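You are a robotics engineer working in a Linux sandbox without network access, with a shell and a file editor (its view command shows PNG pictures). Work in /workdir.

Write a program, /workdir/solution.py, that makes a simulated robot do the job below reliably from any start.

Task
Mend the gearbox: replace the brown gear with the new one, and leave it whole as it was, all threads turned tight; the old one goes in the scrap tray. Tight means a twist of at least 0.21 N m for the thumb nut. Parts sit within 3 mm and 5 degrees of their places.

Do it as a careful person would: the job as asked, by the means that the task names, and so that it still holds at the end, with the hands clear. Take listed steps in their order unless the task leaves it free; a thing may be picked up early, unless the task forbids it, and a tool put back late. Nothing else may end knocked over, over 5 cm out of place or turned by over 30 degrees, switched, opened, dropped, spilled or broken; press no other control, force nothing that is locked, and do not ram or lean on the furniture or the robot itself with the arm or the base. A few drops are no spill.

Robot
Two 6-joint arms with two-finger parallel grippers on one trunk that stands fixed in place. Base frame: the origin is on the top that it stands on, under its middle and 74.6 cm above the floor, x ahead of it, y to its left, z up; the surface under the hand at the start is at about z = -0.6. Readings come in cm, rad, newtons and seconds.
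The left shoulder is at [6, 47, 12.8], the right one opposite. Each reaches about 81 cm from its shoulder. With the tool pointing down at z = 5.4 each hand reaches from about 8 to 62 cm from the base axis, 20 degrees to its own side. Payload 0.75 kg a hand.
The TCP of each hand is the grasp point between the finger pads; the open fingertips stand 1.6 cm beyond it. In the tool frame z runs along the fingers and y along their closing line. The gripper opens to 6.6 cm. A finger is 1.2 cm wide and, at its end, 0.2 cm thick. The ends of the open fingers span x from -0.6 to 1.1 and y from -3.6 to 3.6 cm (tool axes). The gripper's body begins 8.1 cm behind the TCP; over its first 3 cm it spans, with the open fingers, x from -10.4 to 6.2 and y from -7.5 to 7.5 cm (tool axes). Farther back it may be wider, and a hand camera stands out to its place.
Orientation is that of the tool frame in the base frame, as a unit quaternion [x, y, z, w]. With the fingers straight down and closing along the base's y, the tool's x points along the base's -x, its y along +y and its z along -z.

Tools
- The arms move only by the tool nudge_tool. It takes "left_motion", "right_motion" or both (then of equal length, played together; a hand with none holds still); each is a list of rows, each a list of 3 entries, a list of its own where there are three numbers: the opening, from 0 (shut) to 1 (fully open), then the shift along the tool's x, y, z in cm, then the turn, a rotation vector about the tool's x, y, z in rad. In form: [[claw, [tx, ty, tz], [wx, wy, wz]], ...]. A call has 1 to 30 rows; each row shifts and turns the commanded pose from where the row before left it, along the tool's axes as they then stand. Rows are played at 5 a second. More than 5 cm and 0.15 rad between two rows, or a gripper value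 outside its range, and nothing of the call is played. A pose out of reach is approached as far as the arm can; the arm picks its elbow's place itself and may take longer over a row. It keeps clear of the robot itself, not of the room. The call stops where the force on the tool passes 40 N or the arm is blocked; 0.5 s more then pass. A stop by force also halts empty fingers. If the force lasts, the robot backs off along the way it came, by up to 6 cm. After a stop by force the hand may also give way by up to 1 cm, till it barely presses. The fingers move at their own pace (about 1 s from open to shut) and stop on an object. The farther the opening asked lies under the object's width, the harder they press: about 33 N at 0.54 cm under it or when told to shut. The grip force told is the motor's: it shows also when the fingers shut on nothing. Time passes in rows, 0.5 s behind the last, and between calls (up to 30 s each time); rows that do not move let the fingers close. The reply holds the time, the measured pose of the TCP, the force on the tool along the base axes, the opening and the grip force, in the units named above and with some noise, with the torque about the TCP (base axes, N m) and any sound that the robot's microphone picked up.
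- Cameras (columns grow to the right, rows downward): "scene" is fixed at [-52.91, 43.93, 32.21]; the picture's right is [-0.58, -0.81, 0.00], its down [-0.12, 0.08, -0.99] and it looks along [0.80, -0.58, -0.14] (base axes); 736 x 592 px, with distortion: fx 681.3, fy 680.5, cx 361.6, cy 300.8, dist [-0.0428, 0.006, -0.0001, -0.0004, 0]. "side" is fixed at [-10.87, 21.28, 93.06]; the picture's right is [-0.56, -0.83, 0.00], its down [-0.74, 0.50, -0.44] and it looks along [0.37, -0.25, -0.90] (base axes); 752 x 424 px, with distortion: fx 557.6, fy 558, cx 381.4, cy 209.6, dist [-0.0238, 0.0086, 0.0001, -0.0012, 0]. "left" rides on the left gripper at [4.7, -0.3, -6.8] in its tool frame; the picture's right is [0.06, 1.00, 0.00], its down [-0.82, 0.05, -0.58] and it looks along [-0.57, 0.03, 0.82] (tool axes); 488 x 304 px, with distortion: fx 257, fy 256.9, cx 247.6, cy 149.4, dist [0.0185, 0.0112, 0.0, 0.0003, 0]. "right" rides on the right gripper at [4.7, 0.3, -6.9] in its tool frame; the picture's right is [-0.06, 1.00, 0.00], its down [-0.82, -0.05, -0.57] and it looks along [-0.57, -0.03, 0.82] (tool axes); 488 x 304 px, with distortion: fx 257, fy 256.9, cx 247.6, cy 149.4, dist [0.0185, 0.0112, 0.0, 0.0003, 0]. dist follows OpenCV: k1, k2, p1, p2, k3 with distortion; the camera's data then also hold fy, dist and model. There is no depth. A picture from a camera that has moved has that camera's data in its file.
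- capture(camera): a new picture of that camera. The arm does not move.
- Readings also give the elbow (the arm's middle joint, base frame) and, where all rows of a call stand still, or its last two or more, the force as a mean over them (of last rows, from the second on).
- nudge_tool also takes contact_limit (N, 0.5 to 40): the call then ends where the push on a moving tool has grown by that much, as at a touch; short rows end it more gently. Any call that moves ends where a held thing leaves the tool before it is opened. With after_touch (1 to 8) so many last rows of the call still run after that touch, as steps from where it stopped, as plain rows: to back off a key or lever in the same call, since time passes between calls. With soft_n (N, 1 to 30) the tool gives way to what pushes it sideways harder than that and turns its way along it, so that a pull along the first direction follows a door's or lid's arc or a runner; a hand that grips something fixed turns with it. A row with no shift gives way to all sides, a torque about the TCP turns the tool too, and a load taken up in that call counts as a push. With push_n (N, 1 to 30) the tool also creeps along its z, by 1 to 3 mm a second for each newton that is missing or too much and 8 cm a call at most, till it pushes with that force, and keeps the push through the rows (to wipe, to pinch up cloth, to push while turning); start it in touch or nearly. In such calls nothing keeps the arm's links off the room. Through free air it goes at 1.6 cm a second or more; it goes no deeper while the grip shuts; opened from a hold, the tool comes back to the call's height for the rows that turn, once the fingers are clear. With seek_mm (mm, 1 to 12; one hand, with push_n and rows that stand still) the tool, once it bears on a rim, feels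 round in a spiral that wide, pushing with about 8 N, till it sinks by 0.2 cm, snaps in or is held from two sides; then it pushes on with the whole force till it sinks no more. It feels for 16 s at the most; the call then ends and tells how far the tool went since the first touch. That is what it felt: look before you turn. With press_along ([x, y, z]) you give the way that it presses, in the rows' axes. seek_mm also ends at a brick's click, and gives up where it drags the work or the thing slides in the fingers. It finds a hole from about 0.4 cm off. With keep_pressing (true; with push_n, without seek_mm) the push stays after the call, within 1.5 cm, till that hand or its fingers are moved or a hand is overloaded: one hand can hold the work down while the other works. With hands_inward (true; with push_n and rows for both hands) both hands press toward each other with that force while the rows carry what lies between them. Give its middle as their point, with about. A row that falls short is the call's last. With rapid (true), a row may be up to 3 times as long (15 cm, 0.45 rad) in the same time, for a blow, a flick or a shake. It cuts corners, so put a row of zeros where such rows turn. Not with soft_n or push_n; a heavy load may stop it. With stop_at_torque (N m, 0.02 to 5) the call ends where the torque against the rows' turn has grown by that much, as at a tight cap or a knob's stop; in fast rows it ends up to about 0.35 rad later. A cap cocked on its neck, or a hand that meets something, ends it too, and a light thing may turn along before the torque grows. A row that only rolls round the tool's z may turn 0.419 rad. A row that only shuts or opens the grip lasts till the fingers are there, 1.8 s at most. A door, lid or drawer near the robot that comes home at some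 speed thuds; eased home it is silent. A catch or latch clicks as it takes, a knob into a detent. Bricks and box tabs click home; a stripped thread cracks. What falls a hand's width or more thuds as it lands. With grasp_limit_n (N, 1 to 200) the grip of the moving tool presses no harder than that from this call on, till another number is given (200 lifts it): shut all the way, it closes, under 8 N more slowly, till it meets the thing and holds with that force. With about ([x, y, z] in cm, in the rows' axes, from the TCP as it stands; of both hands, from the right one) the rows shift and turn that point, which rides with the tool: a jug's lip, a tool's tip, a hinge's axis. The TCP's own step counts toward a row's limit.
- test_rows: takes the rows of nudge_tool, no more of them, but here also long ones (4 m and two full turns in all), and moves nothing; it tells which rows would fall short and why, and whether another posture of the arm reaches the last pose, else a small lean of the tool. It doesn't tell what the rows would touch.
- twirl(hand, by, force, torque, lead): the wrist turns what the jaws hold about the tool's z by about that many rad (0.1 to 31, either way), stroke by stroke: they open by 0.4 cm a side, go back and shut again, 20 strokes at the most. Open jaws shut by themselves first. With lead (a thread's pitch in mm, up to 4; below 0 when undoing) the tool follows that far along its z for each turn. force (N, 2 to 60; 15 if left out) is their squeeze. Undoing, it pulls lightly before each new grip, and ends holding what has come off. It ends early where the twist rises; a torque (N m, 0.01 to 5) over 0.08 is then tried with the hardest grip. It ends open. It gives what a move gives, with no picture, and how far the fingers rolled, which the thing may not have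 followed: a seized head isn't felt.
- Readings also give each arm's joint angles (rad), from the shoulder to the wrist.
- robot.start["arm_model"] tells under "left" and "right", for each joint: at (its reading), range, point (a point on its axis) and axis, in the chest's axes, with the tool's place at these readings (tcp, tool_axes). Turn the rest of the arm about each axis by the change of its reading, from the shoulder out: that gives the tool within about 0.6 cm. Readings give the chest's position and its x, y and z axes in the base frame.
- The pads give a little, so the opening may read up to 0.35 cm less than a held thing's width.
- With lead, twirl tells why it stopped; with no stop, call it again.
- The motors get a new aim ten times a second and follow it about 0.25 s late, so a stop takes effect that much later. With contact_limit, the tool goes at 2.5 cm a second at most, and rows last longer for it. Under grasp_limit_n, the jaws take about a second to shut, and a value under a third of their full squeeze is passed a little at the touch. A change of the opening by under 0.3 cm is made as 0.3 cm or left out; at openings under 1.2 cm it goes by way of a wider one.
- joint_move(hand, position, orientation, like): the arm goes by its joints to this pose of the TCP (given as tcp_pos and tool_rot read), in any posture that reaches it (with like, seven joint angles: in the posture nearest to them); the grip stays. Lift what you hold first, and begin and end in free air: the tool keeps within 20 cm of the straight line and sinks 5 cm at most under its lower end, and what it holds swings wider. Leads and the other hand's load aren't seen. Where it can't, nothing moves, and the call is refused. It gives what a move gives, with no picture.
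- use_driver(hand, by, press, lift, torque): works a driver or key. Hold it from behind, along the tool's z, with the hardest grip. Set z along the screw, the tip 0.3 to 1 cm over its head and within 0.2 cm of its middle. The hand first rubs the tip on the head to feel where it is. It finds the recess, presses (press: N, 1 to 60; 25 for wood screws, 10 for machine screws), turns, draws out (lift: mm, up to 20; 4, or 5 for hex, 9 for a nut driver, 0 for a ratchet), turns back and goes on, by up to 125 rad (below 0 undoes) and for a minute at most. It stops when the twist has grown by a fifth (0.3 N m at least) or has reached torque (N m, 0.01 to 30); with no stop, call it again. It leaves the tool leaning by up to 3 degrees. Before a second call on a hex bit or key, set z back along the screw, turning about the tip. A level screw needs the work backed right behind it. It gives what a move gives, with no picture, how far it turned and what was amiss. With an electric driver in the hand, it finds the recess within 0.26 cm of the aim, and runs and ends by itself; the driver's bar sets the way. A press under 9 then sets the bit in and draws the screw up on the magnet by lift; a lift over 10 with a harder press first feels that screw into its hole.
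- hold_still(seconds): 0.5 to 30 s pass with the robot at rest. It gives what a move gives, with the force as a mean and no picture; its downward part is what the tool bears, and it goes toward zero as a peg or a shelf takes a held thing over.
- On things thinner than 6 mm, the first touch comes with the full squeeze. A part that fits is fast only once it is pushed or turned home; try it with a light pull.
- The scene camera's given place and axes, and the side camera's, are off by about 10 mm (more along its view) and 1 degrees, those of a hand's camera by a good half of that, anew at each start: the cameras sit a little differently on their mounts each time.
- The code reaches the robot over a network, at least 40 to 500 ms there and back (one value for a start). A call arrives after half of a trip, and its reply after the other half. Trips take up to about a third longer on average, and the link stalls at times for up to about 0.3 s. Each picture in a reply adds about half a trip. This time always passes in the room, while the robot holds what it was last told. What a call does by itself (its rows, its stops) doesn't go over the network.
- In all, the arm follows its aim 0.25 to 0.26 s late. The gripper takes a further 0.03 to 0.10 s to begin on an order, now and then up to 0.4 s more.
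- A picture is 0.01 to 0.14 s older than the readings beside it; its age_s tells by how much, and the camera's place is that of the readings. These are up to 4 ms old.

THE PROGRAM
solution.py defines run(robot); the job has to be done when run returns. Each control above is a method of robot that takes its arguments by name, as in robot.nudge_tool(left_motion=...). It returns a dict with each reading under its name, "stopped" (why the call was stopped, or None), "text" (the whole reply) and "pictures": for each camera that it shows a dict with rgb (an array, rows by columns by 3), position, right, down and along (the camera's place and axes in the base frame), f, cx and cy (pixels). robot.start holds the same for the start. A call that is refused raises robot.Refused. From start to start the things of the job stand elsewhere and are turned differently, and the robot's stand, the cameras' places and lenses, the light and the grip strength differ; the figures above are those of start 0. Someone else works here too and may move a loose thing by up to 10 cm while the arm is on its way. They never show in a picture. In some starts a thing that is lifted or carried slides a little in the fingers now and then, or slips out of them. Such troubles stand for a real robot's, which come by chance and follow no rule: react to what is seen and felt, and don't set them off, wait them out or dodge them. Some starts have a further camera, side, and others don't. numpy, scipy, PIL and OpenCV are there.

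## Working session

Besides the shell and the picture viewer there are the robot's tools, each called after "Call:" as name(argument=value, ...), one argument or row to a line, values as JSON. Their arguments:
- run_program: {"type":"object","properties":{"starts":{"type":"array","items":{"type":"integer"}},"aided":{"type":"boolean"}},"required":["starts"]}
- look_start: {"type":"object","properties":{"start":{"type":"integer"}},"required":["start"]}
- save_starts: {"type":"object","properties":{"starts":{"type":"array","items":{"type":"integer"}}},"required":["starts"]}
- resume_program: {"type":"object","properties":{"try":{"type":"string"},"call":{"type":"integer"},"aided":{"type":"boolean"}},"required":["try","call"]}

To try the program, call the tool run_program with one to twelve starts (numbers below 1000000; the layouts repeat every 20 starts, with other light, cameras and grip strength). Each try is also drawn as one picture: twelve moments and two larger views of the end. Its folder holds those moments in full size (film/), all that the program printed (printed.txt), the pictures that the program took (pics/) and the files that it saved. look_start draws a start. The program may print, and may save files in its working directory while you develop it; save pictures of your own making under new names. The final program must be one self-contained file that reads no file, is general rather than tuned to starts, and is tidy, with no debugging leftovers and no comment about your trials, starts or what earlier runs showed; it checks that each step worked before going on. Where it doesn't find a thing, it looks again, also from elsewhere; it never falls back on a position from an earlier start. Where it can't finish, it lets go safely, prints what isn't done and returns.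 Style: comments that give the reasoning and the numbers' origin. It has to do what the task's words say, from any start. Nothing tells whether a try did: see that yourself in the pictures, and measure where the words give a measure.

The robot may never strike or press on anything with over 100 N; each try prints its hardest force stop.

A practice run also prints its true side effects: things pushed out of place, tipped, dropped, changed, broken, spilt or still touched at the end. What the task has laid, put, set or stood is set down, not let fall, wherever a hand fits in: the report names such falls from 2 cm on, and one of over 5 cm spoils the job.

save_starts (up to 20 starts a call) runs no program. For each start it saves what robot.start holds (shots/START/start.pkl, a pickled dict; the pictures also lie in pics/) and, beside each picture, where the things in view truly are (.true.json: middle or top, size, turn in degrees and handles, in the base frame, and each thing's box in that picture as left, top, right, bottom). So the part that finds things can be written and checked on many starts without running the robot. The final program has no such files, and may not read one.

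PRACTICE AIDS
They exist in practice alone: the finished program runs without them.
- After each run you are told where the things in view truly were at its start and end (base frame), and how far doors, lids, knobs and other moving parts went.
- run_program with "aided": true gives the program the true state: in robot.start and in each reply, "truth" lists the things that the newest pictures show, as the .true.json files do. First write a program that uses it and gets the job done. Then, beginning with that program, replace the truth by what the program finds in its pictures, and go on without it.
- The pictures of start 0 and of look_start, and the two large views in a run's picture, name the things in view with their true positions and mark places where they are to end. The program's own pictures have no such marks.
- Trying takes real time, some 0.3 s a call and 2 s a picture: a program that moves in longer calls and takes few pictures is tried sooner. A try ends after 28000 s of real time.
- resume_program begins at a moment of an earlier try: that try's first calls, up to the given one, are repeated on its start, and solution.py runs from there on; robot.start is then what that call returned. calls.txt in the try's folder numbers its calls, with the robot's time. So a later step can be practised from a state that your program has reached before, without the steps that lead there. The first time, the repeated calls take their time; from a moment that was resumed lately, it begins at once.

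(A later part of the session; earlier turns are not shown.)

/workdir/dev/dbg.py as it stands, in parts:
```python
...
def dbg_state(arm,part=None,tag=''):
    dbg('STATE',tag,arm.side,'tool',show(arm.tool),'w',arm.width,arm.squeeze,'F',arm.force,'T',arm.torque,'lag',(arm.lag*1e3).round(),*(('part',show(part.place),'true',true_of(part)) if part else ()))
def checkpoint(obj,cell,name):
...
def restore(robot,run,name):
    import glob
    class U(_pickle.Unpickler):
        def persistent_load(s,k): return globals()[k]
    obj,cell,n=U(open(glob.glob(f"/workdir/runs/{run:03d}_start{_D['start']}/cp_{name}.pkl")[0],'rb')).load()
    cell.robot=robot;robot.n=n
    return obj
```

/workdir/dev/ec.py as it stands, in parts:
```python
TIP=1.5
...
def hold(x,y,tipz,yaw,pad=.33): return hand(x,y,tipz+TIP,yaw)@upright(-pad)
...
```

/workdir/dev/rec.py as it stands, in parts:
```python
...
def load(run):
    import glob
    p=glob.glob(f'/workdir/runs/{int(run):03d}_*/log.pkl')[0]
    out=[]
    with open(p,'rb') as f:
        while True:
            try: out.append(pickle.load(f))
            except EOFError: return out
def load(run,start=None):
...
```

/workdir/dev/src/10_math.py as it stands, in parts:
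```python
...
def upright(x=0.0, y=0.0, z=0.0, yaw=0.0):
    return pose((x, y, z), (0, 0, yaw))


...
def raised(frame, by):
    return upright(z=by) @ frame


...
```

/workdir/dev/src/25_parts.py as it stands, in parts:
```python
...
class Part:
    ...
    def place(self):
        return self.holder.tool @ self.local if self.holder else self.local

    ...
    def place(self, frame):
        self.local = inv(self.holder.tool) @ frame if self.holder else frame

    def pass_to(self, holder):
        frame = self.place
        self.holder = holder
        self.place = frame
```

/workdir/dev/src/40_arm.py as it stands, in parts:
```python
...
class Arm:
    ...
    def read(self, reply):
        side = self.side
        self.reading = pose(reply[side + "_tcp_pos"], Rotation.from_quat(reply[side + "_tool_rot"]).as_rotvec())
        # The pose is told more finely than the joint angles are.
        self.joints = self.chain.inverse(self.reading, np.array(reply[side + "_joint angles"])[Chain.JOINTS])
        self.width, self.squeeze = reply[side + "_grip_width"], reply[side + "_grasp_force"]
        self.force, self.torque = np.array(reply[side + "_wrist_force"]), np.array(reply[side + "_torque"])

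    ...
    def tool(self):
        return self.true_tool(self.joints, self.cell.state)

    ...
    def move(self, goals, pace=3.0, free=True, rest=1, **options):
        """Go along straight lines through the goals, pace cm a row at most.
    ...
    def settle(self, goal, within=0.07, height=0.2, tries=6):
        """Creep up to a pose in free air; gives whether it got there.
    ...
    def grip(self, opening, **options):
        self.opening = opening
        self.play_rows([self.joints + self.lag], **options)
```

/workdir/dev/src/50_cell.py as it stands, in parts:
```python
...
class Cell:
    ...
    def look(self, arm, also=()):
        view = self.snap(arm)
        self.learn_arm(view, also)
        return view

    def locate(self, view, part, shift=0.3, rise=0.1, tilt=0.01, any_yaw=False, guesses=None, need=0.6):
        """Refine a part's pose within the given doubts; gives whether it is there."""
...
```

```bash
cd /workdir/dev && cat src/50_cell.py dbg.py ec.py e1.py build.py rec.py
```

```text
# ----------------------------------------------------------------------------
# What is known about the work place
# ----------------------------------------------------------------------------

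class Cell:
    """The arms, the parts, and a Kalman filter over the robot's own errors.

    The state holds the gearbox's place (x, y, z, yaw) and, for each arm, its
    joints' zero errors, its sag, its foot, its camera's seat and a rest ("play") that is
    valid only near the present posture. Every picture of the gearbox refines it.
    """

    # The task's figures: degrees at the wrist, millimetres at the fingertips,
    # 5 mm and half a degree for a camera's seat.
    ARM_DOUBT = np.r_[[0.012] * 3, 0.06, 0.025, 0.06, 0.005, 0.005, [0.3] * 3, [0.45] * 3, [0.01] * 3]
    PLAY = np.array([0.04, 0.04, 0.06, 0.004, 0.004, 0.002])  # what the error model leaves over
    BLUR = np.diag(np.r_[[0.015] * 3, [0.001] * 3] ** 2)  # no picture is better than this

    def __init__(self, robot):
        self.robot = robot
        self.state = np.zeros(50)
        self.doubt = np.diag(np.r_[1.5, 1.5, 0.7, 0.06, np.tile(np.r_[self.ARM_DOUBT, self.PLAY], 2)] ** 2)
        self.arms = [Arm(self, "left", 4), Arm(self, "right", 27)]
        self.wheel = Part("hand wheel", WHEEL, 2 * np.pi, upright(PINION_X, 0, WHEEL_Z))
        self.nuts = [Part("thumb nut", NUT, np.pi / 6, upright(x, 0, NUT_Z)) for x in (-STUD_X, STUD_X)]
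        self.bar = Part("bridge bar", BAR, 2 * np.pi, upright(0, 0, BAR_Z))
        self.old = Part("brown gear", OLD_GEAR, 2 * np.pi / GEAR_TEETH, upright(GEAR_X, 0, GEAR_Z))
        self.new = Part("new gear", NEW_GEAR, 2 * np.pi / GEAR_TEETH, upright(GEAR_X, 0, GEAR_Z))
        self.new.local = None
        self.pinion = Part("pinion", PINION, 2 * np.pi / PINION_TEETH, upright(PINION_X, 0, GEAR_Z))
        self.large = Part("large gear", LARGE_GEAR, 2 * np.pi / LARGE_TEETH, upright(LARGE_X, 0, GEAR_Z))
        self.tray = Part("scrap tray", TRAY, np.pi)
        self.parts = [self.wheel, *self.nuts, self.bar, self.old, self.new, self.pinion, self.large, self.tray]

    @property
    def work(self):
        """The work frame in the robot's base frame."""
        return upright(*self.state[:4])

    def call(self, name, **arguments):
        reply = getattr(self.robot, name)(**arguments)
        dbg_reply(name, reply)  #DBG
        for arm in self.arms:
            before = arm.joints
            arm.read(reply)
            kept = np.exp(-norm(arm.joints - before) / 0.5)
            self.state[arm.play] *= kept
            self.doubt[arm.play] *= kept
            self.doubt[:, arm.play] *= kept
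            self.doubt[arm.play, arm.play] += (1 - kept ** 2) * np.diag(self.PLAY ** 2)
        return reply

    def snap(self, arm):
        """A picture from a hand, with its camera's pose in the work frame."""
        view = View(self.robot.capture(camera=arm.side)["pictures"][arm.side])
        mount = inv(arm.reading) @ view.camera
        arm.mounts.append(np.r_[mount[:3, 3], turn_of(mount)])
        view.arm, view.joints, view.width = arm, arm.joints, arm.width
        view.camera = self.camera_of(view, self.state)
        dbg_view(view)  #DBG
        return view

    @staticmethod
    def camera_of(view, state):
        return view.arm.true_tool(view.joints, state) @ view.arm.true_mount(state)

    def bodies(self, view, fingers=FINGER_MASKS):
        """All that the view should show: two fingers, the plate, then the parts."""
        to_camera, to_tool = inv(view.camera), inv(view.arm.true_mount(self.state))
        parts = [part for part in self.parts if part.local is not None]
        bodies = [(shape, to_tool @ upright(y=side * view.width / 2)) for shape, side in zip(fingers, (-1, 1))]
        bodies += [(PLATE, to_camera)] + [(part.shape, to_camera @ part.place) for part in parts]
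        return bodies, {part: 3 + k for k, part in enumerate(parts)}

    def learn(self, view, bodies, chosen, camera_for, distance):
        """One filter step from bodies whose pose camera_for(state) is relative to."""
        camera = camera_for(self.state)
        change = np.zeros((6, len(self.state)))
        for k in [*range(4), *range(view.arm.offsets.start, view.arm.play.stop)]:
            moved = inv(camera_for(self.state + 1e-4 * np.eye(len(self.state))[k])) @ camera
            change[:, k] = np.r_[moved[:3, 3], turn_of(moved)] / 1e-4
        doubt = change @ self.doubt @ change.T + self.BLUR
        sway = np.array([[1 / distance, 0, 0, 0, 1, 0], [0, 1 / distance, 0, -1, 0, 0], [0, 0, 0.5 / distance, 0, 0, 0.5]])
        pixels = 3 * view.focal[0] * np.sqrt(np.trace(sway @ doubt @ sway.T))
        move, information, hits, share = fit(view, bodies, chosen, doubt, reaches_for(max(pixels, 5)))
        step = np.r_[move[:3, 3], turn_of(move)]
        dbg("learn", chosen, "px %.0f hits %.0f share %.2f" % (pixels, hits, share), step[:3], step[3:] / DEG)  #DBG
        if hits < 25 or share < 0.5:
            return False
        gain = self.doubt @ change.T @ inv(doubt)
        self.state += gain @ step
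        self.doubt -= gain @ (doubt - inv(inv(doubt) + information)) @ gain.T
        view.camera = self.camera_of(view, self.state)
        return True

    def learn_mount(self, view):
        """The fingers ride with the camera, so their outline tells how it is seated."""
        return self.learn(view, self.bodies(view, FINGERS)[0], [0, 1], view.arm.true_mount, 9.0)

    def learn_arm(self, view, also=()):
        """The plate is screwed down, so its outline tells where the camera is."""
        bodies, numbers = self.bodies(view)
        return self.learn(view, bodies, [2] + [numbers[part] for part in also],
                          lambda state: self.camera_of(view, state), 1.1 * view.camera[2, 3])

    def look(self, arm, also=()):
        view = self.snap(arm)
        self.learn_arm(view, also)
        return view

    def locate(self, view, part, shift=0.3, rise=0.1, tilt=0.01, any_yaw=False, guesses=None, need=0.6):
        """Refine a part's pose within the given doubts; gives whether it is there."""
        guesses = [part.place] if guesses is None else guesses
        yaw = min(part.period / 6, 0.2)
        if any_yaw:
            count = 3 if part.period < 1 else 12
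            guesses = [guess @ upright(yaw=wrap(k * part.period / count, part.period))
                       for guess in guesses for k in range(count)]
        kept, best = part.local, (0, 0, None)
        for guess in guesses:
            part.place = guess
            bodies, numbers = self.bodies(view)
            # The doubts hold about the part's middle, along the work frame's axes.
            middle = carry(bodies[numbers[part]][1], (0, 0, min(part.shape.high[2] / 2 + 0.4, 2.2)))
            axes = view.camera[:3, :3].T
            spread = np.block([[axes, np.cross(middle, axes.T).T], [np.zeros((3, 3)), axes]])
            spread = spread * (shift, shift, rise, tilt, tilt, yaw)
            pixels = 2.5 * view.focal[0] * max(shift, rise) / middle[2]
            move, _, hits, share = fit(view, bodies, [numbers[part]], spread @ spread.T, reaches_for(pixels))
            if hits >= 12 and hits * share ** 2 > best[0]:
                best = (hits * share ** 2, share, view.camera @ move @ inv(view.camera) @ guess)
                view.best = view.drawn[-1]  #DBG
            view.drawn.pop()  #DBG
        part.local = kept
        dbg_located(self, view, part, best)  #DBG
        if best[1] >= need:
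            part.place = best[2]
        return best[1] >= need
# development-only logging, appended to the program by build.py
import sys as _sys; _sys.path.insert(0,'/workdir/dev')
from rec import Rec
import pickle as _pickle, atexit as _atexit
np.set_printoptions(precision=2,suppress=True,linewidth=220)
_D=dict(robot=None,f=None,view=None,cell=None)
def dbg(*a):
    if _D['f'] is None: _D['f']=open('out.txt','w')
    print(f"[{_D['robot'].n if _D['robot'] else 0}]",*[round(float(x),3) if isinstance(x,(float,np.floating)) else x for x in a],file=_D['f'],flush=True)
_KNOWN=('_tcp_pos','_tool_rot','_wrist_force','_torque','_grip_width','_grasp_force','_joint angles','_elbow','z of','mean force')
def dbg_reply(name,r):
    e={k:v for k,v in r.items() if not k.endswith(_KNOWN) and k not in('text','time','chest position','chest axes','truth','pictures') and v is not None}
    if e: dbg('REPLY',name,r.get('time'),e)
def _flush():
    v=_D['view']
    if v is None: return
    s=1.6;im=cv2.resize(np.clip(v.rgb*100,0,255).astype(np.uint8),None,fx=s,fy=s,interpolation=cv2.INTER_CUBIC)
    for o in getattr(v,'drawn',[]):
        for p,w,d in zip(o.pixels,o.weights,o.offsets):
            x,y=np.round((p+.5)*s-.5).astype(int);im[y:y+2,x:x+2]=(0,255,0) if w>0 and abs(d)<1 else (255,0,255)
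    cv2.imwrite('v%04d.jpg'%v.n,im[...,::-1],[cv2.IMWRITE_JPEG_QUALITY,92]);_D['view']=None
def dbg_view(v):
    _flush();v.n=_D['robot'].n;_D['view']=v
def true_of(part,near=None):
    rb=_D['robot'];G=_D.get('G')
    if not rb.truth or G is None: return None
    c=[t for t in rb.truth if t['name'].endswith(part.name)]
    if not c: return None
    P=[carry(inv(G),t['centre']) for t in c];near=part.place[:3,3] if near is None else near
    i=int(np.argmin([norm(p[:2]-near[:2]) for p in P]));t=c[i]
    return np.r_[P[i][:2],t['foot_top_z'][0]-G[2,3],wrap(t['yaw']*DEG-yaw_of(G))/DEG,t['tilt']]
def show(T): return np.r_[T[:3,3],yaw_of(T)/DEG,min(tilt_of(T),np.pi-tilt_of(T))/DEG]
def dbg_located(cell,view,part,best):
    if best[2] is None: return dbg('locate',part.name,'NOTHING')
    view.drawn.append(view.best)
    extra=('inhand',show(DOWN@inv(part.holder.tool)@best[2])) if part.holder else ()
    dbg('locate',part.name,'hits %.0f share %.2f'%(best[0]/best[1]**2,best[1]),show(best[2]),'true',true_of(part,best[2][:3,3]),*extra)
def dbg_start(robot):
    robot=Rec(robot);_D['robot']=robot
    import os,json,glob
    from truth import truth
    s=int(os.getcwd().split('start')[-1].split('_')[0]);_D['start']=s
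    T=robot.start.get('truth') if robot.start.get('time')==0 else None
    if not T or len([t for t in T if t['name']=='thumb nut'])<2: T=truth(s%20)
    _D['T0']=T
    n=sorted([np.array(t['centre']) for t in T if t['name']=='thumb nut'],key=lambda c:-c[1]);u=n[1]-n[0];yaw=np.arctan2(u[1],u[0])
    X={'brass pinion':(-5.5,4.05),'large gear':(4.6,2.6),'brown gear':(-1.45,2.6),'bridge bar':(0,4.45)}
    c=np.mean([(n[0]+n[1])/2-(0,0,5.8)]*2+[np.array(t['centre'])-carry(upright(yaw=yaw),(X[t['name']][0],0,X[t['name']][1])) for t in T if t['name'] in X],0)
    _D['G']=upright(*c,yaw)
    return robot
def dbg_state(arm,part=None,tag=''):
    dbg('STATE',tag,arm.side,'tool',show(arm.tool),'w',arm.width,arm.squeeze,'F',arm.force,'T',arm.torque,'lag',(arm.lag*1e3).round(),*(('part',show(part.place),'true',true_of(part)) if part else ()))
def checkpoint(obj,cell,name):
    rb=cell.robot;cell.robot=None
    import copyreg,io
    class P(_pickle.Pickler):
        def persistent_id(s,o):
            if isinstance(o,type) and globals().get(o.__name__) is o and o.__module__ not in('builtins',): return o.__name__
            if isinstance(o,Shape):
                for k,v in globals().items():
                    if v is o: return k
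    with open(f'cp_{name}.pkl','wb') as f: P(f).dump((obj,cell,rb.n))
    cell.robot=rb;dbg('CHECKPOINT',name)
def restore(robot,run,name):
    import glob
    class U(_pickle.Unpickler):
        def persistent_load(s,k): return globals()[k]
    obj,cell,n=U(open(glob.glob(f"/workdir/runs/{run:03d}_start{_D['start']}/cp_{name}.pkl")[0],'rb')).load()
    cell.robot=robot;robot.n=n
    return obj
TIP=1.5
def hand(x,y,z,yaw,tilt=0): return upright(x,y,z,yaw*DEG)@pose(turn=(0,tilt*DEG,0))@DOWN
def hold(x,y,tipz,yaw,pad=.33): return hand(x,y,tipz+TIP,yaw)@upright(-pad)
def calibrate(robot):
    c=Cell(robot);G=_D['G'];c.state[:4]=np.r_[G[:3,3],yaw_of(G)]
    L,R=c.arms
    for A in (L,R): A.move([inv(c.work)@hand(27,A.reading[1,3],28,0),inv(c.work)@hand(28,40*A.outward,28,0)])
    for A,s in((R,1),(L,-1)):
        for g in (hand(3*s,0,19,90,22),hand(8*s,0,14,90+90*s),hand(3*s,0,14,90-30*s)):
            A.move(g,rest=2);v=c.snap(A);c.learn_mount(v);c.learn_arm(v,[c.wheel,c.bar,*c.nuts])
        for p in (c.large,c.old): c.locate(v,p,.03,.02,.003,any_yaw=True)
        if A is R: A.move(inv(c.work)@hand(28,40*A.outward,28,0))
    return c
TIP=1.5
def hand(x,y,z,yaw,tilt=0): return upright(x,y,z,yaw*DEG)@pose(turn=(0,tilt*DEG,0))@DOWN
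def hold(x,y,tipz,yaw,pad=.33): return hand(x,y,tipz+TIP,yaw)@upright(-pad)
def calibrate(robot):
    c=Cell(robot);G=_D['G'];c.state[:4]=np.r_[G[:3,3],yaw_of(G)]
    L,R=c.arms
    for A in (L,R): A.move([inv(c.work)@hand(27,A.reading[1,3],28,0),inv(c.work)@hand(28,40*A.outward,28,0)])
    for A,s in((R,1),(L,-1)):
        for g in (hand(3*s,0,19,90,22),hand(8*s,0,14,90+90*s),hand(3*s,0,14,90-30*s)):
            A.move(g,rest=2);v=c.snap(A);c.learn_mount(v);c.learn_arm(v,[c.wheel,c.bar,*c.nuts])
        for p in (c.large,c.old): c.locate(v,p,.03,.02,.003,any_yaw=True)
        if A is R: A.move(inv(c.work)@hand(28,40*A.outward,28,0))
    return c
def run(robot):
    c=calibrate(robot);A=c.arms[0];checkpoint(c,c,'cal')
    W=c.wheel;g=hold(-5.5,0,5.2+1.5,0)
    A.move(raised(g,5));A.move(raised(g,2));v=c.look(A);c.locate(v,W,.1);A.settle(raised(g,2));A.move(g,1);A.settle(g,.1)
    A.grip(0,grasp_limit_n=20);dbg_state(A,W,'grip');v=c.look(A);c.locate(v,W,.1,.1,.03);W.pass_to(A)
    for dz in(.5,1,1.5,2,3):
        A.move(raised(g,dz),.5,free=False);dbg_state(A,W,'pull')
    v=c.look(A);c.locate(v,W,.1,.1,.03)
    t=hold(-12,12,1.5,0);A.move([hold(-12,12,9.7,0),raised(t,1)],2);v=c.look(A);c.locate(v,W,.1,.1,.03)
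    for dz in(.3,0,-.3,-.6):
        A.move(raised(t,dz),.5,free=False);dbg_state(A,W,'put')
    A.move(t,free=False);W.pass_to(None);A.grip(6.6);dbg_state(A,W,'open');A.move(raised(t,5));v=c.look(A);c.locate(v,W,.2,.1,.01)
    N=c.nuts[0];g=hold(-10.8,0,4.95+.45,0,.1)
    A.move([raised(t,9),raised(g,4)]);A.opening=4.5;A.move(raised(g,2));v=c.look(A);c.locate(v,N,.1);A.settle(raised(g,2));A.move(g,1);A.settle(g,.07,.1)
    v=c.look(A);c.locate(v,N,.1);checkpoint(c,c,'nut')
    A.grip(0,grasp_limit_n=200);dbg_state(A,N,'grip')
    for k in range(1):
        r=c.call('twirl',hand='left',by=-25,force=40,lead=-1.25);A.lag*=0;dbg_state(A,N,'twirl');v=c.look(A);c.locate(v,N,.1,.4,any_yaw=True)
    checkpoint(c,c,'tw')
import sys,glob,re
"""build.py final | build.py dev [experiment.py]"""
src='\n\n'.join(open(f).read() for f in sorted(glob.glob('/workdir/dev/src/[0-9]*.py')))
if sys.argv[1]=='final':
    src=''.join(l for l in src.splitlines(True) if '#DBG' not in l)
else:
    src+='\n\n'+open('/workdir/dev/dbg.py').read()
    if len(sys.argv)>2: src+='\n\n'+open(sys.argv[2]).read()
    src+='''
_run=run
def run(robot):
    try: _run(dbg_start(robot))
    finally: _flush()
'''
open('/workdir/solution.py','w').write(src);compile(src,'solution.py','exec')
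import pickle, numpy as np
class Rec:
    """Development wrapper: logs each call and reply."""
    def __init__(s,robot):
        s._r=robot; s.start=robot.start; s.Refused=robot.Refused; s.f=open('log.pkl','wb'); s.n=0
        s.truth=robot.start.get('truth')
        pickle.dump(('start',{},robot.start),s.f)
    def __getattr__(s,name):
        def call(**k):
            s.n+=1
            try: r=getattr(s._r,name)(**k)
            except s.Refused as e:
                pickle.dump((name,k,{'refused':str(e)}),s.f); s.f.flush(); raise
            pickle.dump((name,k,r),s.f); s.f.flush()
            if r.get('truth'): s.truth=r['truth']
            return r
        return call
def load(run):
    import glob
    p=glob.glob(f'/workdir/runs/{int(run):03d}_*/log.pkl')[0]
    out=[]
    with open(p,'rb') as f:
        while True:
            try: out.append(pickle.load(f))
            except EOFError: return out
def load(run,start=None):
    import glob
    p=glob.glob(f'/workdir/runs/{int(run):03d}_start{"*" if start is None else start}/log.pkl')[0]
    out=[]
    with open(p,'rb') as f:
        while True:
            try: out.append(pickle.load(f))
            except EOFError: return out
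```

```bash
cd /workdir && tail -25 runs/008_start16/out.txt; ls runs/008_start16 runs/008_start16/film; python3 - <<'E'
import sys; sys.path.insert(0,'dev')
from rec import load
L=load(8,16)
for n,k,r in L[-3:]:
    print(n,k,r.get('text'))
E
```

```text
[33] STATE pull left tool [-5.46 -0.05 10.42  0.07  0.92] w 4.98 19.6 F [ 0.1  0.2 -3.5] T [-0.05  0.    0.03] lag [ -1. -17. -18.  -3.   6.  -3.] part [-5.76 -0.06  7.49  0.03  0.29] true [-5.74 -0.08  7.48 -0.12  1.  ]
[34] learn [2] px 3 hits 147 share 0.97 [ 0.   -0.02  0.02] [-0.11  0.03  0.02]
[34] locate hand wheel hits 161 share 0.91 [-5.8  -0.07  7.52  0.24  0.95] true [-5.74 -0.08  7.48 -0.12  1.  ] inhand [-0.28  0.01 -2.93  0.17  0.31]
[36] learn [2] px 9 hits 37 share 0.74 [-0.11  0.02 -0.08] [-0.17 -0.22 -0.04]
[36] locate hand wheel hits 165 share 0.92 [-12.02  11.85   0.81  -0.14   0.3 ] true [-12.03  11.91   0.88  -0.12   1.  ] inhand [-0.29  0.01 -2.93 -0.07  0.22]
[37] STATE put left tool [-11.83  11.91   3.16  -0.02   0.16] w 4.98 19.1 F [ 1.1 -0.5  1.6] T [ 0.03  0.04 -0.05] lag [ 6.  9. -2. -3.  4.  5.] part [-12.13  11.92   0.23  -0.09   0.17] true [-12.23  11.95   0.28  -0.12   0.  ]
[38] STATE put left tool [-11.81  11.95   2.87  -0.06   0.18] w 4.98 19.8 F [-0.7  0.8  0.9] T [ 0.01  0.02 -0.05] lag [  7.   7. -10.  -4.   2.   7.] part [-12.1   11.96  -0.06  -0.13   0.15] true [-12.11  12.03  -0.02  -0.12   0.  ]
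[39] STATE put left tool [-11.79  11.96   2.83  -0.07   0.18] w 4.98 19.5 F [-2.7  4.8  5. ] T [ 0.12  0.15 -0.08] lag [ 7. 12. -7. -4. -5.  7.] part [-12.09  11.97  -0.1   -0.14   0.15] true [-12.11  12.03  -0.02  -0.12   0.  ]
[40] STATE put left tool [-11.7   11.99   2.81  -0.09   0.21] w 4.98 19.4 F [ 0.3 -0.7 12.8] T [ 0.21  0.23 -0.15] lag [ 6. 18.  5. -3. -7.  7.] part [-11.98  12.    -0.12  -0.16   0.29] true [-12.11  12.03  -0.02  -0.12   0.  ]
[42] STATE open left tool [-11.83  11.84   2.85   0.1    0.37] w 6.58 0.0 F [-1.   2.1  0.1] T [-0.07 -0.02  0.02] lag [  4.   6. -11.  -2.  -1.   0.] part [-12.02  11.98  -0.11   0.11   0.12] true [-12.11  12.03  -0.02  -0.12   0.  ]
[44] learn [2] px 4 hits 55 share 0.41 [-0.02  0.02  0.02] [-0.14 -0.02 -0.01]
[44] locate hand wheel hits 149 share 0.96 [-12.04  11.95  -0.16   0.21   0.11] true [-12.11  12.03  -0.02  -0.12   0.  ]
[47] learn [2] px 5 hits 194 share 0.92 [-0.03  0.04  0.07] [-0.22 -0.02 -0.08]
[47] locate thumb nut hits 93 share 0.90 [-10.87   0.01   4.99   0.03   0.17] true [-10.8    0.01   4.88  -0.12   0.  ]
[48] settle 1 [ 0.06 -0.01  0.09] [-0.07 -0.42  0.03]
[55] settle 6 [ 0.01  0.02 -0.09] [-0.03  0.28 -0.16]
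[56] learn [2] px 4 hits 185 share 0.88 [0.01 0.02 0.02] [-0.15 -0.11 -0.07]
[56] locate thumb nut hits 116 share 0.93 [-10.9   -0.02   4.99   0.22   0.32] true [-10.8    0.01   4.88  -0.12   0.  ]
[56] CHECKPOINT nut
[57] STATE grip left tool [-10.74  -0.04   6.98   0.     0.19] w 2.88 33.1 F [-1.1  2.6 -0.1] T [0.02 0.07 0.06] lag [ 4.  7. -5.  1. -0. -1.] part [-10.9   -0.02   4.99   0.22   0.32] true [-10.8    0.01   4.98  -0.12   0.  ]
[58] REPLY twirl 161.3 {'stopped': 'the grip shut on nothing', 'fingers rolled': -0.82, 'strokes': 2}
[58] STATE twirl left tool [ -9.83  -2.13   6.52 121.93   2.34] w 0.0 23.3 F [1.  0.4 0.7] T [ 0.07 -0.04  0.  ] lag [ 0.  0. -0.  0. -0. -0.] part [-10.9   -0.02   4.99   0.22   0.32] true [-10.8    0.01   4.98  57.88   0.  ]
[59] learn [2] px 5 hits 123 share 0.97 [ 0.02  0.   -0.01] [-0.09  0.2   0.26]
[59] locate thumb nut NOTHING
[59] CHECKPOINT tw
runs/008_start16:
calls.txt
cp_cal.pkl
cp_nut.pkl
cp_tw.pkl
film
film.png
log.pkl
out.txt
pics
printed.txt
solution.py
v0004.jpg
v0006.jpg
v0008.jpg
v0011.jpg
v0013.jpg
v0015.jpg
v0018.jpg
v0028.jpg
v0034.jpg
v0036.jpg
v0044.jpg
v0047.jpg
v0056.jpg
v0059.jpg

runs/008_start16/film:
00_0s.png
01_17s.png
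02_23s.png
03_37s.png
04_49s.png
05_60s.png
06_65s.png
07_77s.png
08_87s.png
09_98s.png
10_104s.png
11_162s.png
nudge_tool {'left_motion': [[0.0, [0.0, 0.0, 0.0], [0.0, -0.0, 0.0]], [0.0, [0.0, 0.0, 0.0], [0.0, -0.0, 0.0]]], 'grasp_limit_n': 200} time: 103.7
left_tcp_pos: [21.96, 12.52, 6.63]
left_tool_rot: [0.613, 0.788, -0.051, -0.012]
left_wrist_force: [-1.1, 2.6, -0.1]
left_mean force: [-1.04, 2.61, -0.3]
left_torque: [0.02, 0.07, 0.06]
left_grip_width: 2.88
left_grasp_force: 33.1
left_joint angles: [1.082, 0.187, 0.0, 1.897, 0.12, 1.044, -0.298]
left_elbow: [11.4, 36.9, 41.2]
right_tcp_pos: [27.65, -40.46, 27.65]
right_tool_rot: [0.034, 0.999, -0.006, -0.01]
right_wrist_force: [0.2, 0.6, -4.0]
right_mean force: [-0.45, 0.65, -2.78]
right_torque: [-0.01, -0.06, -0.08]
right_grip_width: 6.6
right_grasp_force: 0.1
right_joint angles: [0.298, -0.412, 0.0, 1.817, -0.005, 1.759, 0.365]
right_elbow: [-0.3, -48.88, 42.7]
left joints allow a turn about the tool's z of: [2.618, -3.316]
chest position: [-0.01, -0.02, 12.8]
chest axes: [[1.0, 0.0, 0.0], [0.0, 1.0, 0.0], [0.0, 0.0, 1.0]]
twirl {'hand': 'left', 'by': -25, 'force': 40, 'lead': -1.25} time: 161.3
left_tcp_pos: [20.11, 11.35, 6.16]
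left_tool_rot: [-0.393, 0.918, -0.028, -0.05]
left_wrist_force: [1.0, 0.4, 0.7]
left_mean force: [0.08, -0.36, 1.3]
left_torque: [0.07, -0.04, 0.0]
left_grip_width: 0.0
left_grasp_force: 23.3
left_joint angles: [1.14, 0.183, 0.0, 1.92, 0.124, 0.986, 1.883]
left_elbow: [10.69, 36.72, 41.2]
right_tcp_pos: [27.63, -40.48, 27.66]
right_tool_rot: [0.035, 0.999, -0.007, -0.01]
right_wrist_force: [-0.7, -1.0, -2.0]
right_mean force: [-0.5, -1.02, -1.07]
right_torque: [0.04, -0.05, 0.06]
right_grip_width: 6.6
right_grasp_force: 0.0
right_joint angles: [0.298, -0.412, 0.0, 1.817, -0.005, 1.761, 0.365]
right_elbow: [-0.3, -48.88, 42.7]
chest position: [-0.01, -0.02, 12.8]
chest axes: [[1.0, 0.0, 0.0], [0.0, 1.0, 0.0], [0.0, 0.0, 1.0]]
fingers rolled: -0.82
strokes: 2
stopped: the grip shut on nothing
capture {'camera': 'left'} taken
```

View /workdir/runs/008_start16/v0056.jpg

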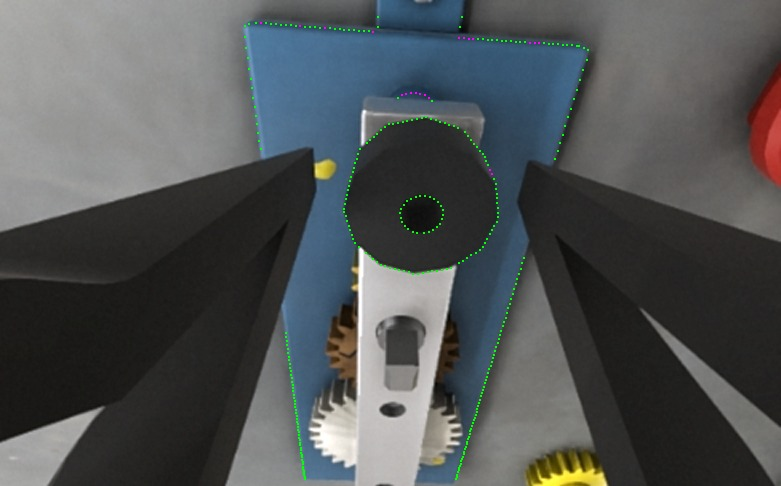

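```bash
cd /workdir/dev && cat > e1.py <<'E'
exec(open('/workdir/dev/ec.py').read())
def arc(x,y,z0,z1,a,b,pad=.3):
    n=int(abs(b-a)/6)+1
    return [hold(x,y,z0+(z1-z0)*k/n,a+(b-a)*k/n,pad) for k in range(1,n+1)]
def run(robot):
    c=restore(robot,8,'nut');A=c.arms[0];N=c.nuts[0];z=4.95+.45
    A.move(arc(-10.8,0,z,z,0,-75));A.settle(hold(-10.8,0,z,-75,.3),.1,.1)
    for k in range(8):
        A.grip(0,grasp_limit_n=200);dbg_state(A,N,'grip');z=A.tool[2,3]-TIP
        if k==0:
            for a in range(-75,-35,5):
                A.move(arc(-10.8,0,z,z,a,a+5),free=False,rest=2);dbg_state(A,N,'turn')
            A.move(arc(-10.8,0,z,z+.06,-35,105),free=False)
        else: A.move(arc(-10.8,0,z,z+.06,-75,105),free=False)
        dbg_state(A,N,'turned')
        v=c.look(A);c.locate(v,N,.1,.2,any_yaw=True)
        t=A.tool;A.move(raised(t,.4),.2,free=False,rest=2);dbg_state(A,N,'pull')
        if A.tool[2,3]>t[2,3]+.3: break
        A.move(t,free=False);A.grip(4.5);dbg_state(A,N,'open');z=N.place[2,3]+.45
        A.move(arc(-10.8,0,z,z,105,-75));A.settle(hold(-10.8,0,z,-75,.3),.1,.1)
    checkpoint(c,c,'tw')
E
python3 build.py dev e1.py
```

```text
(no output)
```

Call:
resume_program(
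  try="008_start16",
  call=56,
  aided=true,
)

```text
start 16: the program ran to its end; ended at 317 s after 97 calls; force stops 0; side effects: none; picture: runs/009_start16/film.png
truly, at the start (base frame, cm): brass pinion middle [23.4, 7.4, 3.3], turned -80.0 degrees; large gear middle [25.2, -2.6, 1.8], turned -80.0 degrees; new gear middle [38.6, -8.2, 0.4], turned -161.0 degrees; bridge bar middle [24.4, 2.0, 3.7], turned -80.0 degrees; hand wheel middle [23.4, 7.4, 7.0], turned -80.0 degrees; thumb nut middle [22.5, 12.6, 5.0], turned -80.0 degrees; thumb nut middle [26.3, -8.7, 5.0], turned -80.0 degrees; brown gear middle [24.1, 3.4, 1.8], turned -80.0 degrees; scrap top [36.9, -21.4, -0.4], turned -81.0 degrees; scrap tray middle [36.9, -21.4, 0.5], turned -81.0 degrees; leaflet middle [58.1, 8.5, 12.5], turned -73.0 degrees
truly, at the end (base frame, cm): brass pinion middle [23.4, 7.3, 3.3], turned -80.0 degrees; large gear middle [25.2, -2.6, 1.8], turned -80.0 degrees; new gear middle [38.6, -8.2, 0.4], turned -161.0 degrees; bridge bar middle [24.4, 2.0, 3.7], turned -80.0 degrees; hand wheel middle [34.1, 16.0, 1.8], turned -80.0 degrees; thumb nut middle [22.5, 12.6, 5.5], turned -88.0 degrees; thumb nut middle [26.3, -8.7, 5.0], turned -80.0 degrees; brown gear middle [24.1, 3.4, 1.8], turned -80.0 degrees; scrap top [36.9, -21.4, -0.4], turned -81.0 degrees; scrap tray middle [36.9, -21.4, 0.5], turned -81.0 degrees; leaflet middle [58.1, 8.5, 12.5], turned -73.0 degrees
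```

```bash
cd /workdir && cat runs/009_start16/out.txt | grep -v learn | sed 's/lag \[[^]]*\]//' | cut -c1-220
```

```text
[59] settle 2 [ 0.05 -0.05  0.04] [0.17 0.04 0.14]
[60] STATE grip left tool [-10.78  -0.24   6.87 -75.13   0.17] w 2.78 33.0 F [ 2.4 -6.9  0.1] T [ 0.12  0.06 -0.04]  part [-10.9   -0.02   4.99   0.22   0.32] true [-10.8    0.01   4.98  -0.12   0.  ]
[61] STATE turn left tool [-10.78  -0.21   6.87 -70.6    0.04] w 2.69 32.6 F [-0.3  2.1  1.3] T [-0.16 -0.02 -0.17]  part [-10.9   -0.02   4.99   0.22   0.32] true [-10.8    0.01   4.98  -0.12   0.  ]
[62] STATE turn left tool [-10.76  -0.22   6.86 -65.41   0.06] w 2.68 32.7 F [-0.2  1.8  0.1] T [ 0.33  0.15 -0.18]  part [-10.9   -0.02   4.99   0.22   0.32] true [-10.8    0.01   4.98   3.88   0.  ]
[63] STATE turn left tool [-10.75  -0.21   6.87 -60.26   0.1 ] w 2.68 32.9 F [ 0.5  1.1 -0.1] T [ 0.3   0.11 -0.15]  part [-10.9   -0.02   4.99   0.22   0.32] true [-10.8    0.01   4.98   8.88   0.  ]
[64] STATE turn left tool [-10.73  -0.21   6.86 -55.53   0.21] w 2.68 33.2 F [ 1.9 -1.6  0. ] T [ 0.32  0.12 -0.13]  part [-10.9   -0.02   4.99   0.22   0.32] true [-10.8    0.01   4.98  13.88   0.  ]
[65] STATE turn left tool [-10.71  -0.2    6.87 -50.45   0.19] w 2.68 33.0 F [-0.2  2.   0. ] T [ 0.36  0.12 -0.1 ]  part [-10.9   -0.02   4.99   0.22   0.32] true [-10.8    0.01   4.98  18.88   0.  ]
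[66] STATE turn left tool [-10.73  -0.19   6.88 -45.21   0.16] w 2.68 32.9 F [ 0.6  1.9 -1. ] T [ 0.08  0.14 -0.07]  part [-10.9   -0.02   4.99   0.22   0.32] true [-10.8    0.01   4.98  23.88   0.  ]
[67] STATE turn left tool [-10.72  -0.17   6.88 -40.27   0.19] w 2.68 33.1 F [-0.6  3.2  0.4] T [-0.2  -0.05 -0.01]  part [-10.9   -0.02   4.99   0.22   0.32] true [-10.8    0.01   4.98  28.88   0.  ]
[68] STATE turn left tool [-10.7   -0.16   6.88 -35.21   0.28] w 2.68 32.7 F [ 0.6  3.  -0.2] T [ 0.02 -0.03 -0.09]  part [-10.9   -0.02   4.99   0.22   0.32] true [-10.8    0.01   4.98  33.88   0.  ]
[69] STATE turned left tool [-10.9    0.16   6.91 104.53   0.23] w 2.68 32.7 F [ 2.1 -6.6  0.2] T [ 0.22 -0.06 -0.13]  part [-10.9   -0.02   4.99   0.22   0.32] true [-10.8    0.01   4.98 172.88   0.  ]
[70] locate thumb nut hits 75 share 0.87 [-10.83  -0.02   5.03  -5.89   0.31] true [-10.8    0.01   4.98 172.88   0.  ]
[71] STATE pull left tool [-10.88   0.16   6.93 104.67   0.53] w 2.68 33.4 F [ 2.7 -7.7 -7. ] T [ 0.2  -0.12  0.02]  part [-10.83  -0.02   5.03  -5.89   0.31] true [-10.8    0.01   4.98 172.88   0.  ]
[73] STATE open left tool [-10.88   0.24   6.99 104.43   0.5 ] w 4.47 0.0 F [ 1.6 -3.4 -1.7] T [-0.02  0.05  0.06]  part [-10.83  -0.02   5.03  -5.89   0.31] true [-10.8    0.01   4.98 172.88   0.  ]
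[77] settle 2 [0.07 0.05 0.  ] [ 0.02 -0.1   0.21]
[78] STATE grip left tool [-10.75  -0.35   7.08 -75.19   0.1 ] w 2.68 33.1 F [-1.2  4.1  0.1] T [-0.1   0.02  0.1 ]  part [-10.83  -0.02   5.03  -5.89   0.31] true [-10.8    0.01   4.98 172.88   0.  ]
[80] STATE turned left tool [-10.92   0.27   7.16 104.84   0.34] w 2.68 33.4 F [-1.1 -0.3 -1.2] T [-0.43 -0.22 -0.04]  part [-10.83  -0.02   5.03  -5.89   0.31] true [-10.8    0.01   5.08  -7.12   0.  ]
[81] locate thumb nut hits 74 share 0.84 [-10.82  -0.02   5.12  -6.87   0.38] true [-10.8    0.01   5.08  -7.12   0.  ]
[82] STATE pull left tool [-10.9    0.27   7.18 104.96   0.24] w 2.67 33.6 F [ -1.6  -0.4 -12.7] T [-0.57 -0.01  0.  ]  part [-10.82  -0.02   5.12  -6.87   0.38] true [-10.8    0.01   5.08  -7.12   0.  ]
[84] STATE open left tool [-10.91   0.33   7.22 104.4    0.12] w 4.47 0.0 F [-0.4  1.6 -2.9] T [-0.1  -0.02 -0.03]  part [-10.82  -0.02   5.12  -6.87   0.38] true [-10.8    0.01   5.08  -8.12   0.  ]
[89] settle 3 [ 0.03 -0.03 -0.02] [-0.02 -0.4   0.16]
[90] STATE grip left tool [-10.77  -0.23   7.09 -75.26   0.53] w 2.67 33.1 F [-3.8  5.  -0.4] T [-0.15 -0.23  0.08]  part [-10.82  -0.02   5.12  -6.87   0.38] true [-10.8    0.01   5.08  -8.12   0.  ]
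[92] STATE turned left tool [-10.88   0.19   7.16 104.36   0.38] w 2.67 33.2 F [-0.4 -3.4 -0.4] T [-0.14 -0.06 -0.09]  part [-10.82  -0.02   5.12  -6.87   0.38] true [-10.8    0.01   5.08 171.88   0.  ]
[93] locate thumb nut hits 75 share 0.86 [-10.82  -0.03   5.17  -8.98   0.2 ] true [-10.8    0.01   5.08 171.88   0.  ]
[94] STATE pull left tool [-10.88   0.17   7.18 104.49   0.58] w 2.67 32.8 F [ -1.   -2.5 -14.5] T [-0.32 -0.11  0.06]  part [-10.82  -0.03   5.17  -8.98   0.2 ] true [-10.8    0.01   5.08 171.88   0.  ]
[96] STATE open left tool [-10.87   0.33   7.17 104.12   0.64] w 4.47 0.0 F [-1.4  0.1  0.3] T [0.03 0.06 0.1 ]  part [-10.82  -0.03   5.17  -8.98   0.2 ] true [-10.8    0.01   5.08 170.88   0.  ]
[99] settle 1 [-0.02 -0.04  0.03] [-0.13 -0.13  0.29]
[100] STATE grip left tool [-10.75  -0.27   7.11 -75.29   0.19] w 2.68 33.5 F [ 1.6 -4.2 -0.9] T [0.08 0.04 0.07]  part [-10.82  -0.03   5.17  -8.98   0.2 ] true [-10.8    0.01   5.08 170.88   0.  ]
[102] STATE turned left tool [-10.89   0.22   7.18 104.37   0.48] w 2.67 33.0 F [ 2.1 -3.5 -1.1] T [-0.03 -0.03 -0.1 ]  part [-10.82  -0.03   5.17  -8.98   0.2 ] true [-10.8    0.01   5.18  -9.12   0.  ]
[103] locate thumb nut hits 82 share 0.92 [-10.82  -0.02   5.24  -8.54   0.28] true [-10.8    0.01   5.18  -9.12   0.  ]
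[104] STATE pull left tool [-10.9    0.22   7.21 104.38   0.45] w 2.67 33.1 F [  0.6  -2.  -17.8] T [-0.01 -0.21  0.08]  part [-10.82  -0.02   5.24  -8.54   0.28] true [-10.8    0.01   5.18  -9.12   0.  ]
[106] STATE open left tool [-10.92   0.21   7.21 104.38   0.44] w 4.47 0.0 F [ 2.1 -2.8 -2.3] T [-0.08  0.02  0.01]  part [-10.82  -0.02   5.24  -8.54   0.28] true [-10.8    0.01   5.18  -9.12   0.  ]
[109] settle 1 [-0.01  0.03 -0.09] [ 0.06 -0.35  0.38]
[110] STATE grip left tool [-10.73  -0.33   7.26 -75.61   0.43] w 2.68 32.9 F [-0.1 -0.2  1.7] T [-0.06 -0.01  0.04]  part [-10.82  -0.02   5.24  -8.54   0.28] true [-10.8    0.01   5.18  -9.12   0.  ]
[112] STATE turned left tool [-10.9    0.26   7.33 104.49   0.16] w 2.67 33.3 F [ 2.5 -6.  -0.2] T [ 0.15  0.13 -0.13]  part [-10.82  -0.02   5.24  -8.54   0.28] true [-10.8    0.01   5.28 171.88   0.  ]
[113] locate thumb nut hits 78 share 0.88 [-10.82  -0.04   5.31  -7.35   0.29] true [-10.8    0.01   5.28 171.88   0.  ]
[114] STATE pull left tool [-10.9    0.25   7.34 104.47   0.35] w 2.67 33.1 F [  0.6  -3.7 -14. ] T [-0.14 -0.03  0.05]  part [-10.82  -0.04   5.31  -7.35   0.29] true [-10.8    0.01   5.28 171.88   0.  ]
[116] STATE open left tool [-10.99   0.22   7.33 104.49   0.36] w 4.47 0.0 F [-0.8 -0.9 -1.1] T [-0.06 -0.01  0.04]  part [-10.82  -0.04   5.31  -7.35   0.29] true [-10.8    0.01   5.28 171.88   0.  ]
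[119] settle 1 [ 0.02 -0.01  0.03] [-0.04 -0.09  0.38]
[120] STATE grip left tool [-10.73  -0.33   7.31 -75.16   0.23] w 2.68 32.8 F [ 2.3 -5.4  0.6] T [ 0.21 -0.08 -0.01]  part [-10.82  -0.04   5.31  -7.35   0.29] true [-10.8    0.01   5.28 171.88   0.  ]
[122] STATE turned left tool [-10.88   0.27   7.36 105.11   0.06] w 2.68 32.8 F [ 1.3 -3.3 -0.7] T [-0.11  0.01 -0.1 ]  part [-10.82  -0.04   5.31  -7.35   0.29] true [-10.8    0.01   5.28  -8.12   0.  ]
[123] locate thumb nut hits 81 share 0.91 [-10.82  -0.04   5.37  -9.14   0.36] true [-10.8    0.01   5.28  -8.12   0.  ]
[124] STATE pull left tool [-10.91   0.29   7.38 105.08   0.11] w 2.68 32.9 F [ -0.2  -2.2 -10.4] T [-0.16 -0.15  0.  ]  part [-10.82  -0.04   5.37  -9.14   0.36] true [-10.8    0.01   5.28  -8.12   0.  ]
[126] STATE open left tool [-10.9    0.27   7.38 105.18   0.21] w 4.48 0.0 F [ 0.5  0.2 -3.6] T [-0.04 -0.01 -0.06]  part [-10.82  -0.04   5.37  -9.14   0.36] true [-10.8    0.01   5.28  -8.12   0.  ]
[132] settle 4 [-0.06  0.02 -0.08] [0.05 0.16 0.26]
[133] STATE grip left tool [-10.74  -0.35   7.43 -75.23   0.24] w 2.68 33.2 F [-4.4  7.   0. ] T [-0.3  -0.13  0.  ]  part [-10.82  -0.04   5.37  -9.14   0.36] true [-10.8    0.01   5.28  -8.12   0.  ]
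[135] STATE turned left tool [-10.91   0.26   7.49 104.77   0.19] w 2.68 33.1 F [ 1.  -2.6  1.5] T [ 0.07  0.23 -0.07]  part [-10.82  -0.04   5.37  -9.14   0.36] true [-10.8    0.01   5.38 172.88   0.  ]
[136] locate thumb nut hits 81 share 0.92 [-10.83  -0.05   5.45  -9.74   0.25] true [-10.8    0.01   5.38 172.88   0.  ]
[137] STATE pull left tool [-10.91   0.27   7.5  104.98   0.13] w 2.68 33.3 F [ -0.2  -0.5 -11.9] T [0.05 0.05 0.09]  part [-10.83  -0.05   5.45  -9.74   0.25] true [-10.8    0.01   5.38 172.88   0.  ]
[139] STATE open left tool [-10.91   0.26   7.5  104.98   0.13] w 4.48 0.1 F [ 0.8 -0.9 -1.1] T [-0.07  0.01  0.02]  part [-10.83  -0.05   5.45  -9.74   0.25] true [-10.8    0.01   5.38 172.88   0.  ]
[142] settle 1 [ 0.06  0.04 -0.01] [-0.09 -0.38  0.23]
[143] STATE grip left tool [-10.75  -0.32   7.41 -75.24   0.28] w 2.67 33.0 F [ 2.3 -3.7  0.3] T [0.27 0.18 0.07]  part [-10.83  -0.05   5.45  -9.74   0.25] true [-10.8    0.01   5.38 172.88   0.  ]
[145] STATE turned left tool [-10.9    0.22   7.46 104.65   0.3 ] w 2.67 32.1 F [ 2.1 -3.8  1.2] T [-0.06  0.   -0.12]  part [-10.83  -0.05   5.45  -9.74   0.25] true [-10.8    0.01   5.38  -8.12   0.  ]
[146] locate thumb nut hits 82 share 0.93 [-10.82  -0.05   5.5   -7.61   0.33] true [-10.8    0.01   5.38  -8.12   0.  ]
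[147] STATE pull left tool [-10.9    0.24   7.48 104.72   0.25] w 2.67 32.8 F [ 1.5 -3.7 -8.2] T [-0.23  0.02  0.01]  part [-10.82  -0.05   5.5   -7.61   0.33] true [-10.8    0.01   5.38  -7.12   0.  ]
[149] STATE open left tool [-10.91   0.29   7.48 104.47   0.16] w 4.47 0.1 F [ 0.5 -1.9 -1.4] T [ 0.01 -0.03  0.07]  part [-10.82  -0.05   5.5   -7.61   0.33] true [-10.8    0.01   5.38  -8.12   0.  ]
[153] settle 2 [-0.09  0.03 -0.07] [0.01 0.08 0.24]
[153] CHECKPOINT tw
```

```bash
cd /workdir/dev && tail -3 ../runs/009_start16/calls.txt | cut -c1-150 && cat > e1.py <<'E'
exec(open('/workdir/dev/ec.py').read())
def arc(x,y,z0,z1,a,b,pad=.3):
    n=int(abs(b-a)/6)+1
    return [hold(x,y,z0+(z1-z0)*k/n,a+(b-a)*k/n,pad) for k in range(1,n+1)]
def run(robot):
    c=restore(robot,9,'tw');A=c.arms[0];N=c.nuts[0]
    for k in range(10):
        A.grip(0,grasp_limit_n=200);z=A.tool[2,3]-TIP
        A.move(arc(-10.8,0,z,z+.06,-75,105),free=False)
        dbg_state(A,N,'turned')
        v=c.look(A);c.locate(v,N,.1,.2,any_yaw=True)
        t=A.tool;A.move(raised(t,.4),.2,free=False,rest=2);dbg_state(A,N,'pull')
        if A.tool[2,3]>t[2,3]+.25: break
        A.move(t,free=False);A.grip(4.5);z=N.place[2,3]+.45
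        A.move(arc(-10.8,0,z,z,105,-75));A.settle(hold(-10.8,0,z,-75,.3),.1,.1)
    v=c.look(A);c.locate(v,N,.1,.3,.05,any_yaw=True);N.pass_to(A)
    A.move(raised(t,2),.5);v=c.look(A);c.locate(v,N,.1,.1,.05)
    A.move(upright(-1,-3)@raised(t,2),.5);v=c.look(A);c.locate(v,N,.1,.1,.05)
    checkpoint(c,c,'off')
E
python3 build.py dev e1.py
```

```text
151 314.4 s nudge_tool
152 315.6 s nudge_tool
153 316.8 s nudge_tool
```

Call:
resume_program(
  try="009_start16",
  call=153,
  aided=true,
)

```text
start 16: the program ran to its end; ended at 486 s after 77 calls; force stops 0; side effects: gd nut0 is still touched; picture: runs/010_start16/film.png
truly, at the start (base frame, cm): brass pinion middle [23.4, 7.4, 3.3], turned -80.0 degrees; large gear middle [25.2, -2.6, 1.8], turned -80.0 degrees; new gear middle [38.6, -8.2, 0.4], turned -161.0 degrees; bridge bar middle [24.4, 2.0, 3.7], turned -80.0 degrees; hand wheel middle [23.4, 7.4, 7.0], turned -80.0 degrees; thumb nut middle [22.5, 12.6, 5.0], turned -80.0 degrees; thumb nut middle [26.3, -8.7, 5.0], turned -80.0 degrees; brown gear middle [24.1, 3.4, 1.8], turned -80.0 degrees; scrap top [36.9, -21.4, -0.4], turned -81.0 degrees; scrap tray middle [36.9, -21.4, 0.5], turned -81.0 degrees; leaflet middle [58.1, 8.5, 12.5], turned -73.0 degrees
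truly, at the end (base frame, cm): brass pinion middle [23.4, 7.3, 3.3], turned -80.0 degrees; large gear middle [25.2, -2.6, 1.8], turned -80.0 degrees; new gear middle [38.6, -8.2, 0.4], turned -161.0 degrees; bridge bar middle [24.4, 2.0, 3.7], turned -80.0 degrees; hand wheel middle [34.1, 16.0, 1.8], turned -80.0 degrees; thumb nut middle [19.3, 12.7, 8.2], turned 92.0 degrees; thumb nut middle [26.3, -8.7, 5.0], turned -80.0 degrees; brown gear middle [24.1, 3.4, 1.8], turned -80.0 degrees; scrap top [36.9, -21.4, -0.4], turned -81.0 degrees; scrap tray middle [36.9, -21.4, 0.5], turned -81.0 degrees; leaflet middle [58.1, 8.5, 12.5], turned -73.0 degrees
```

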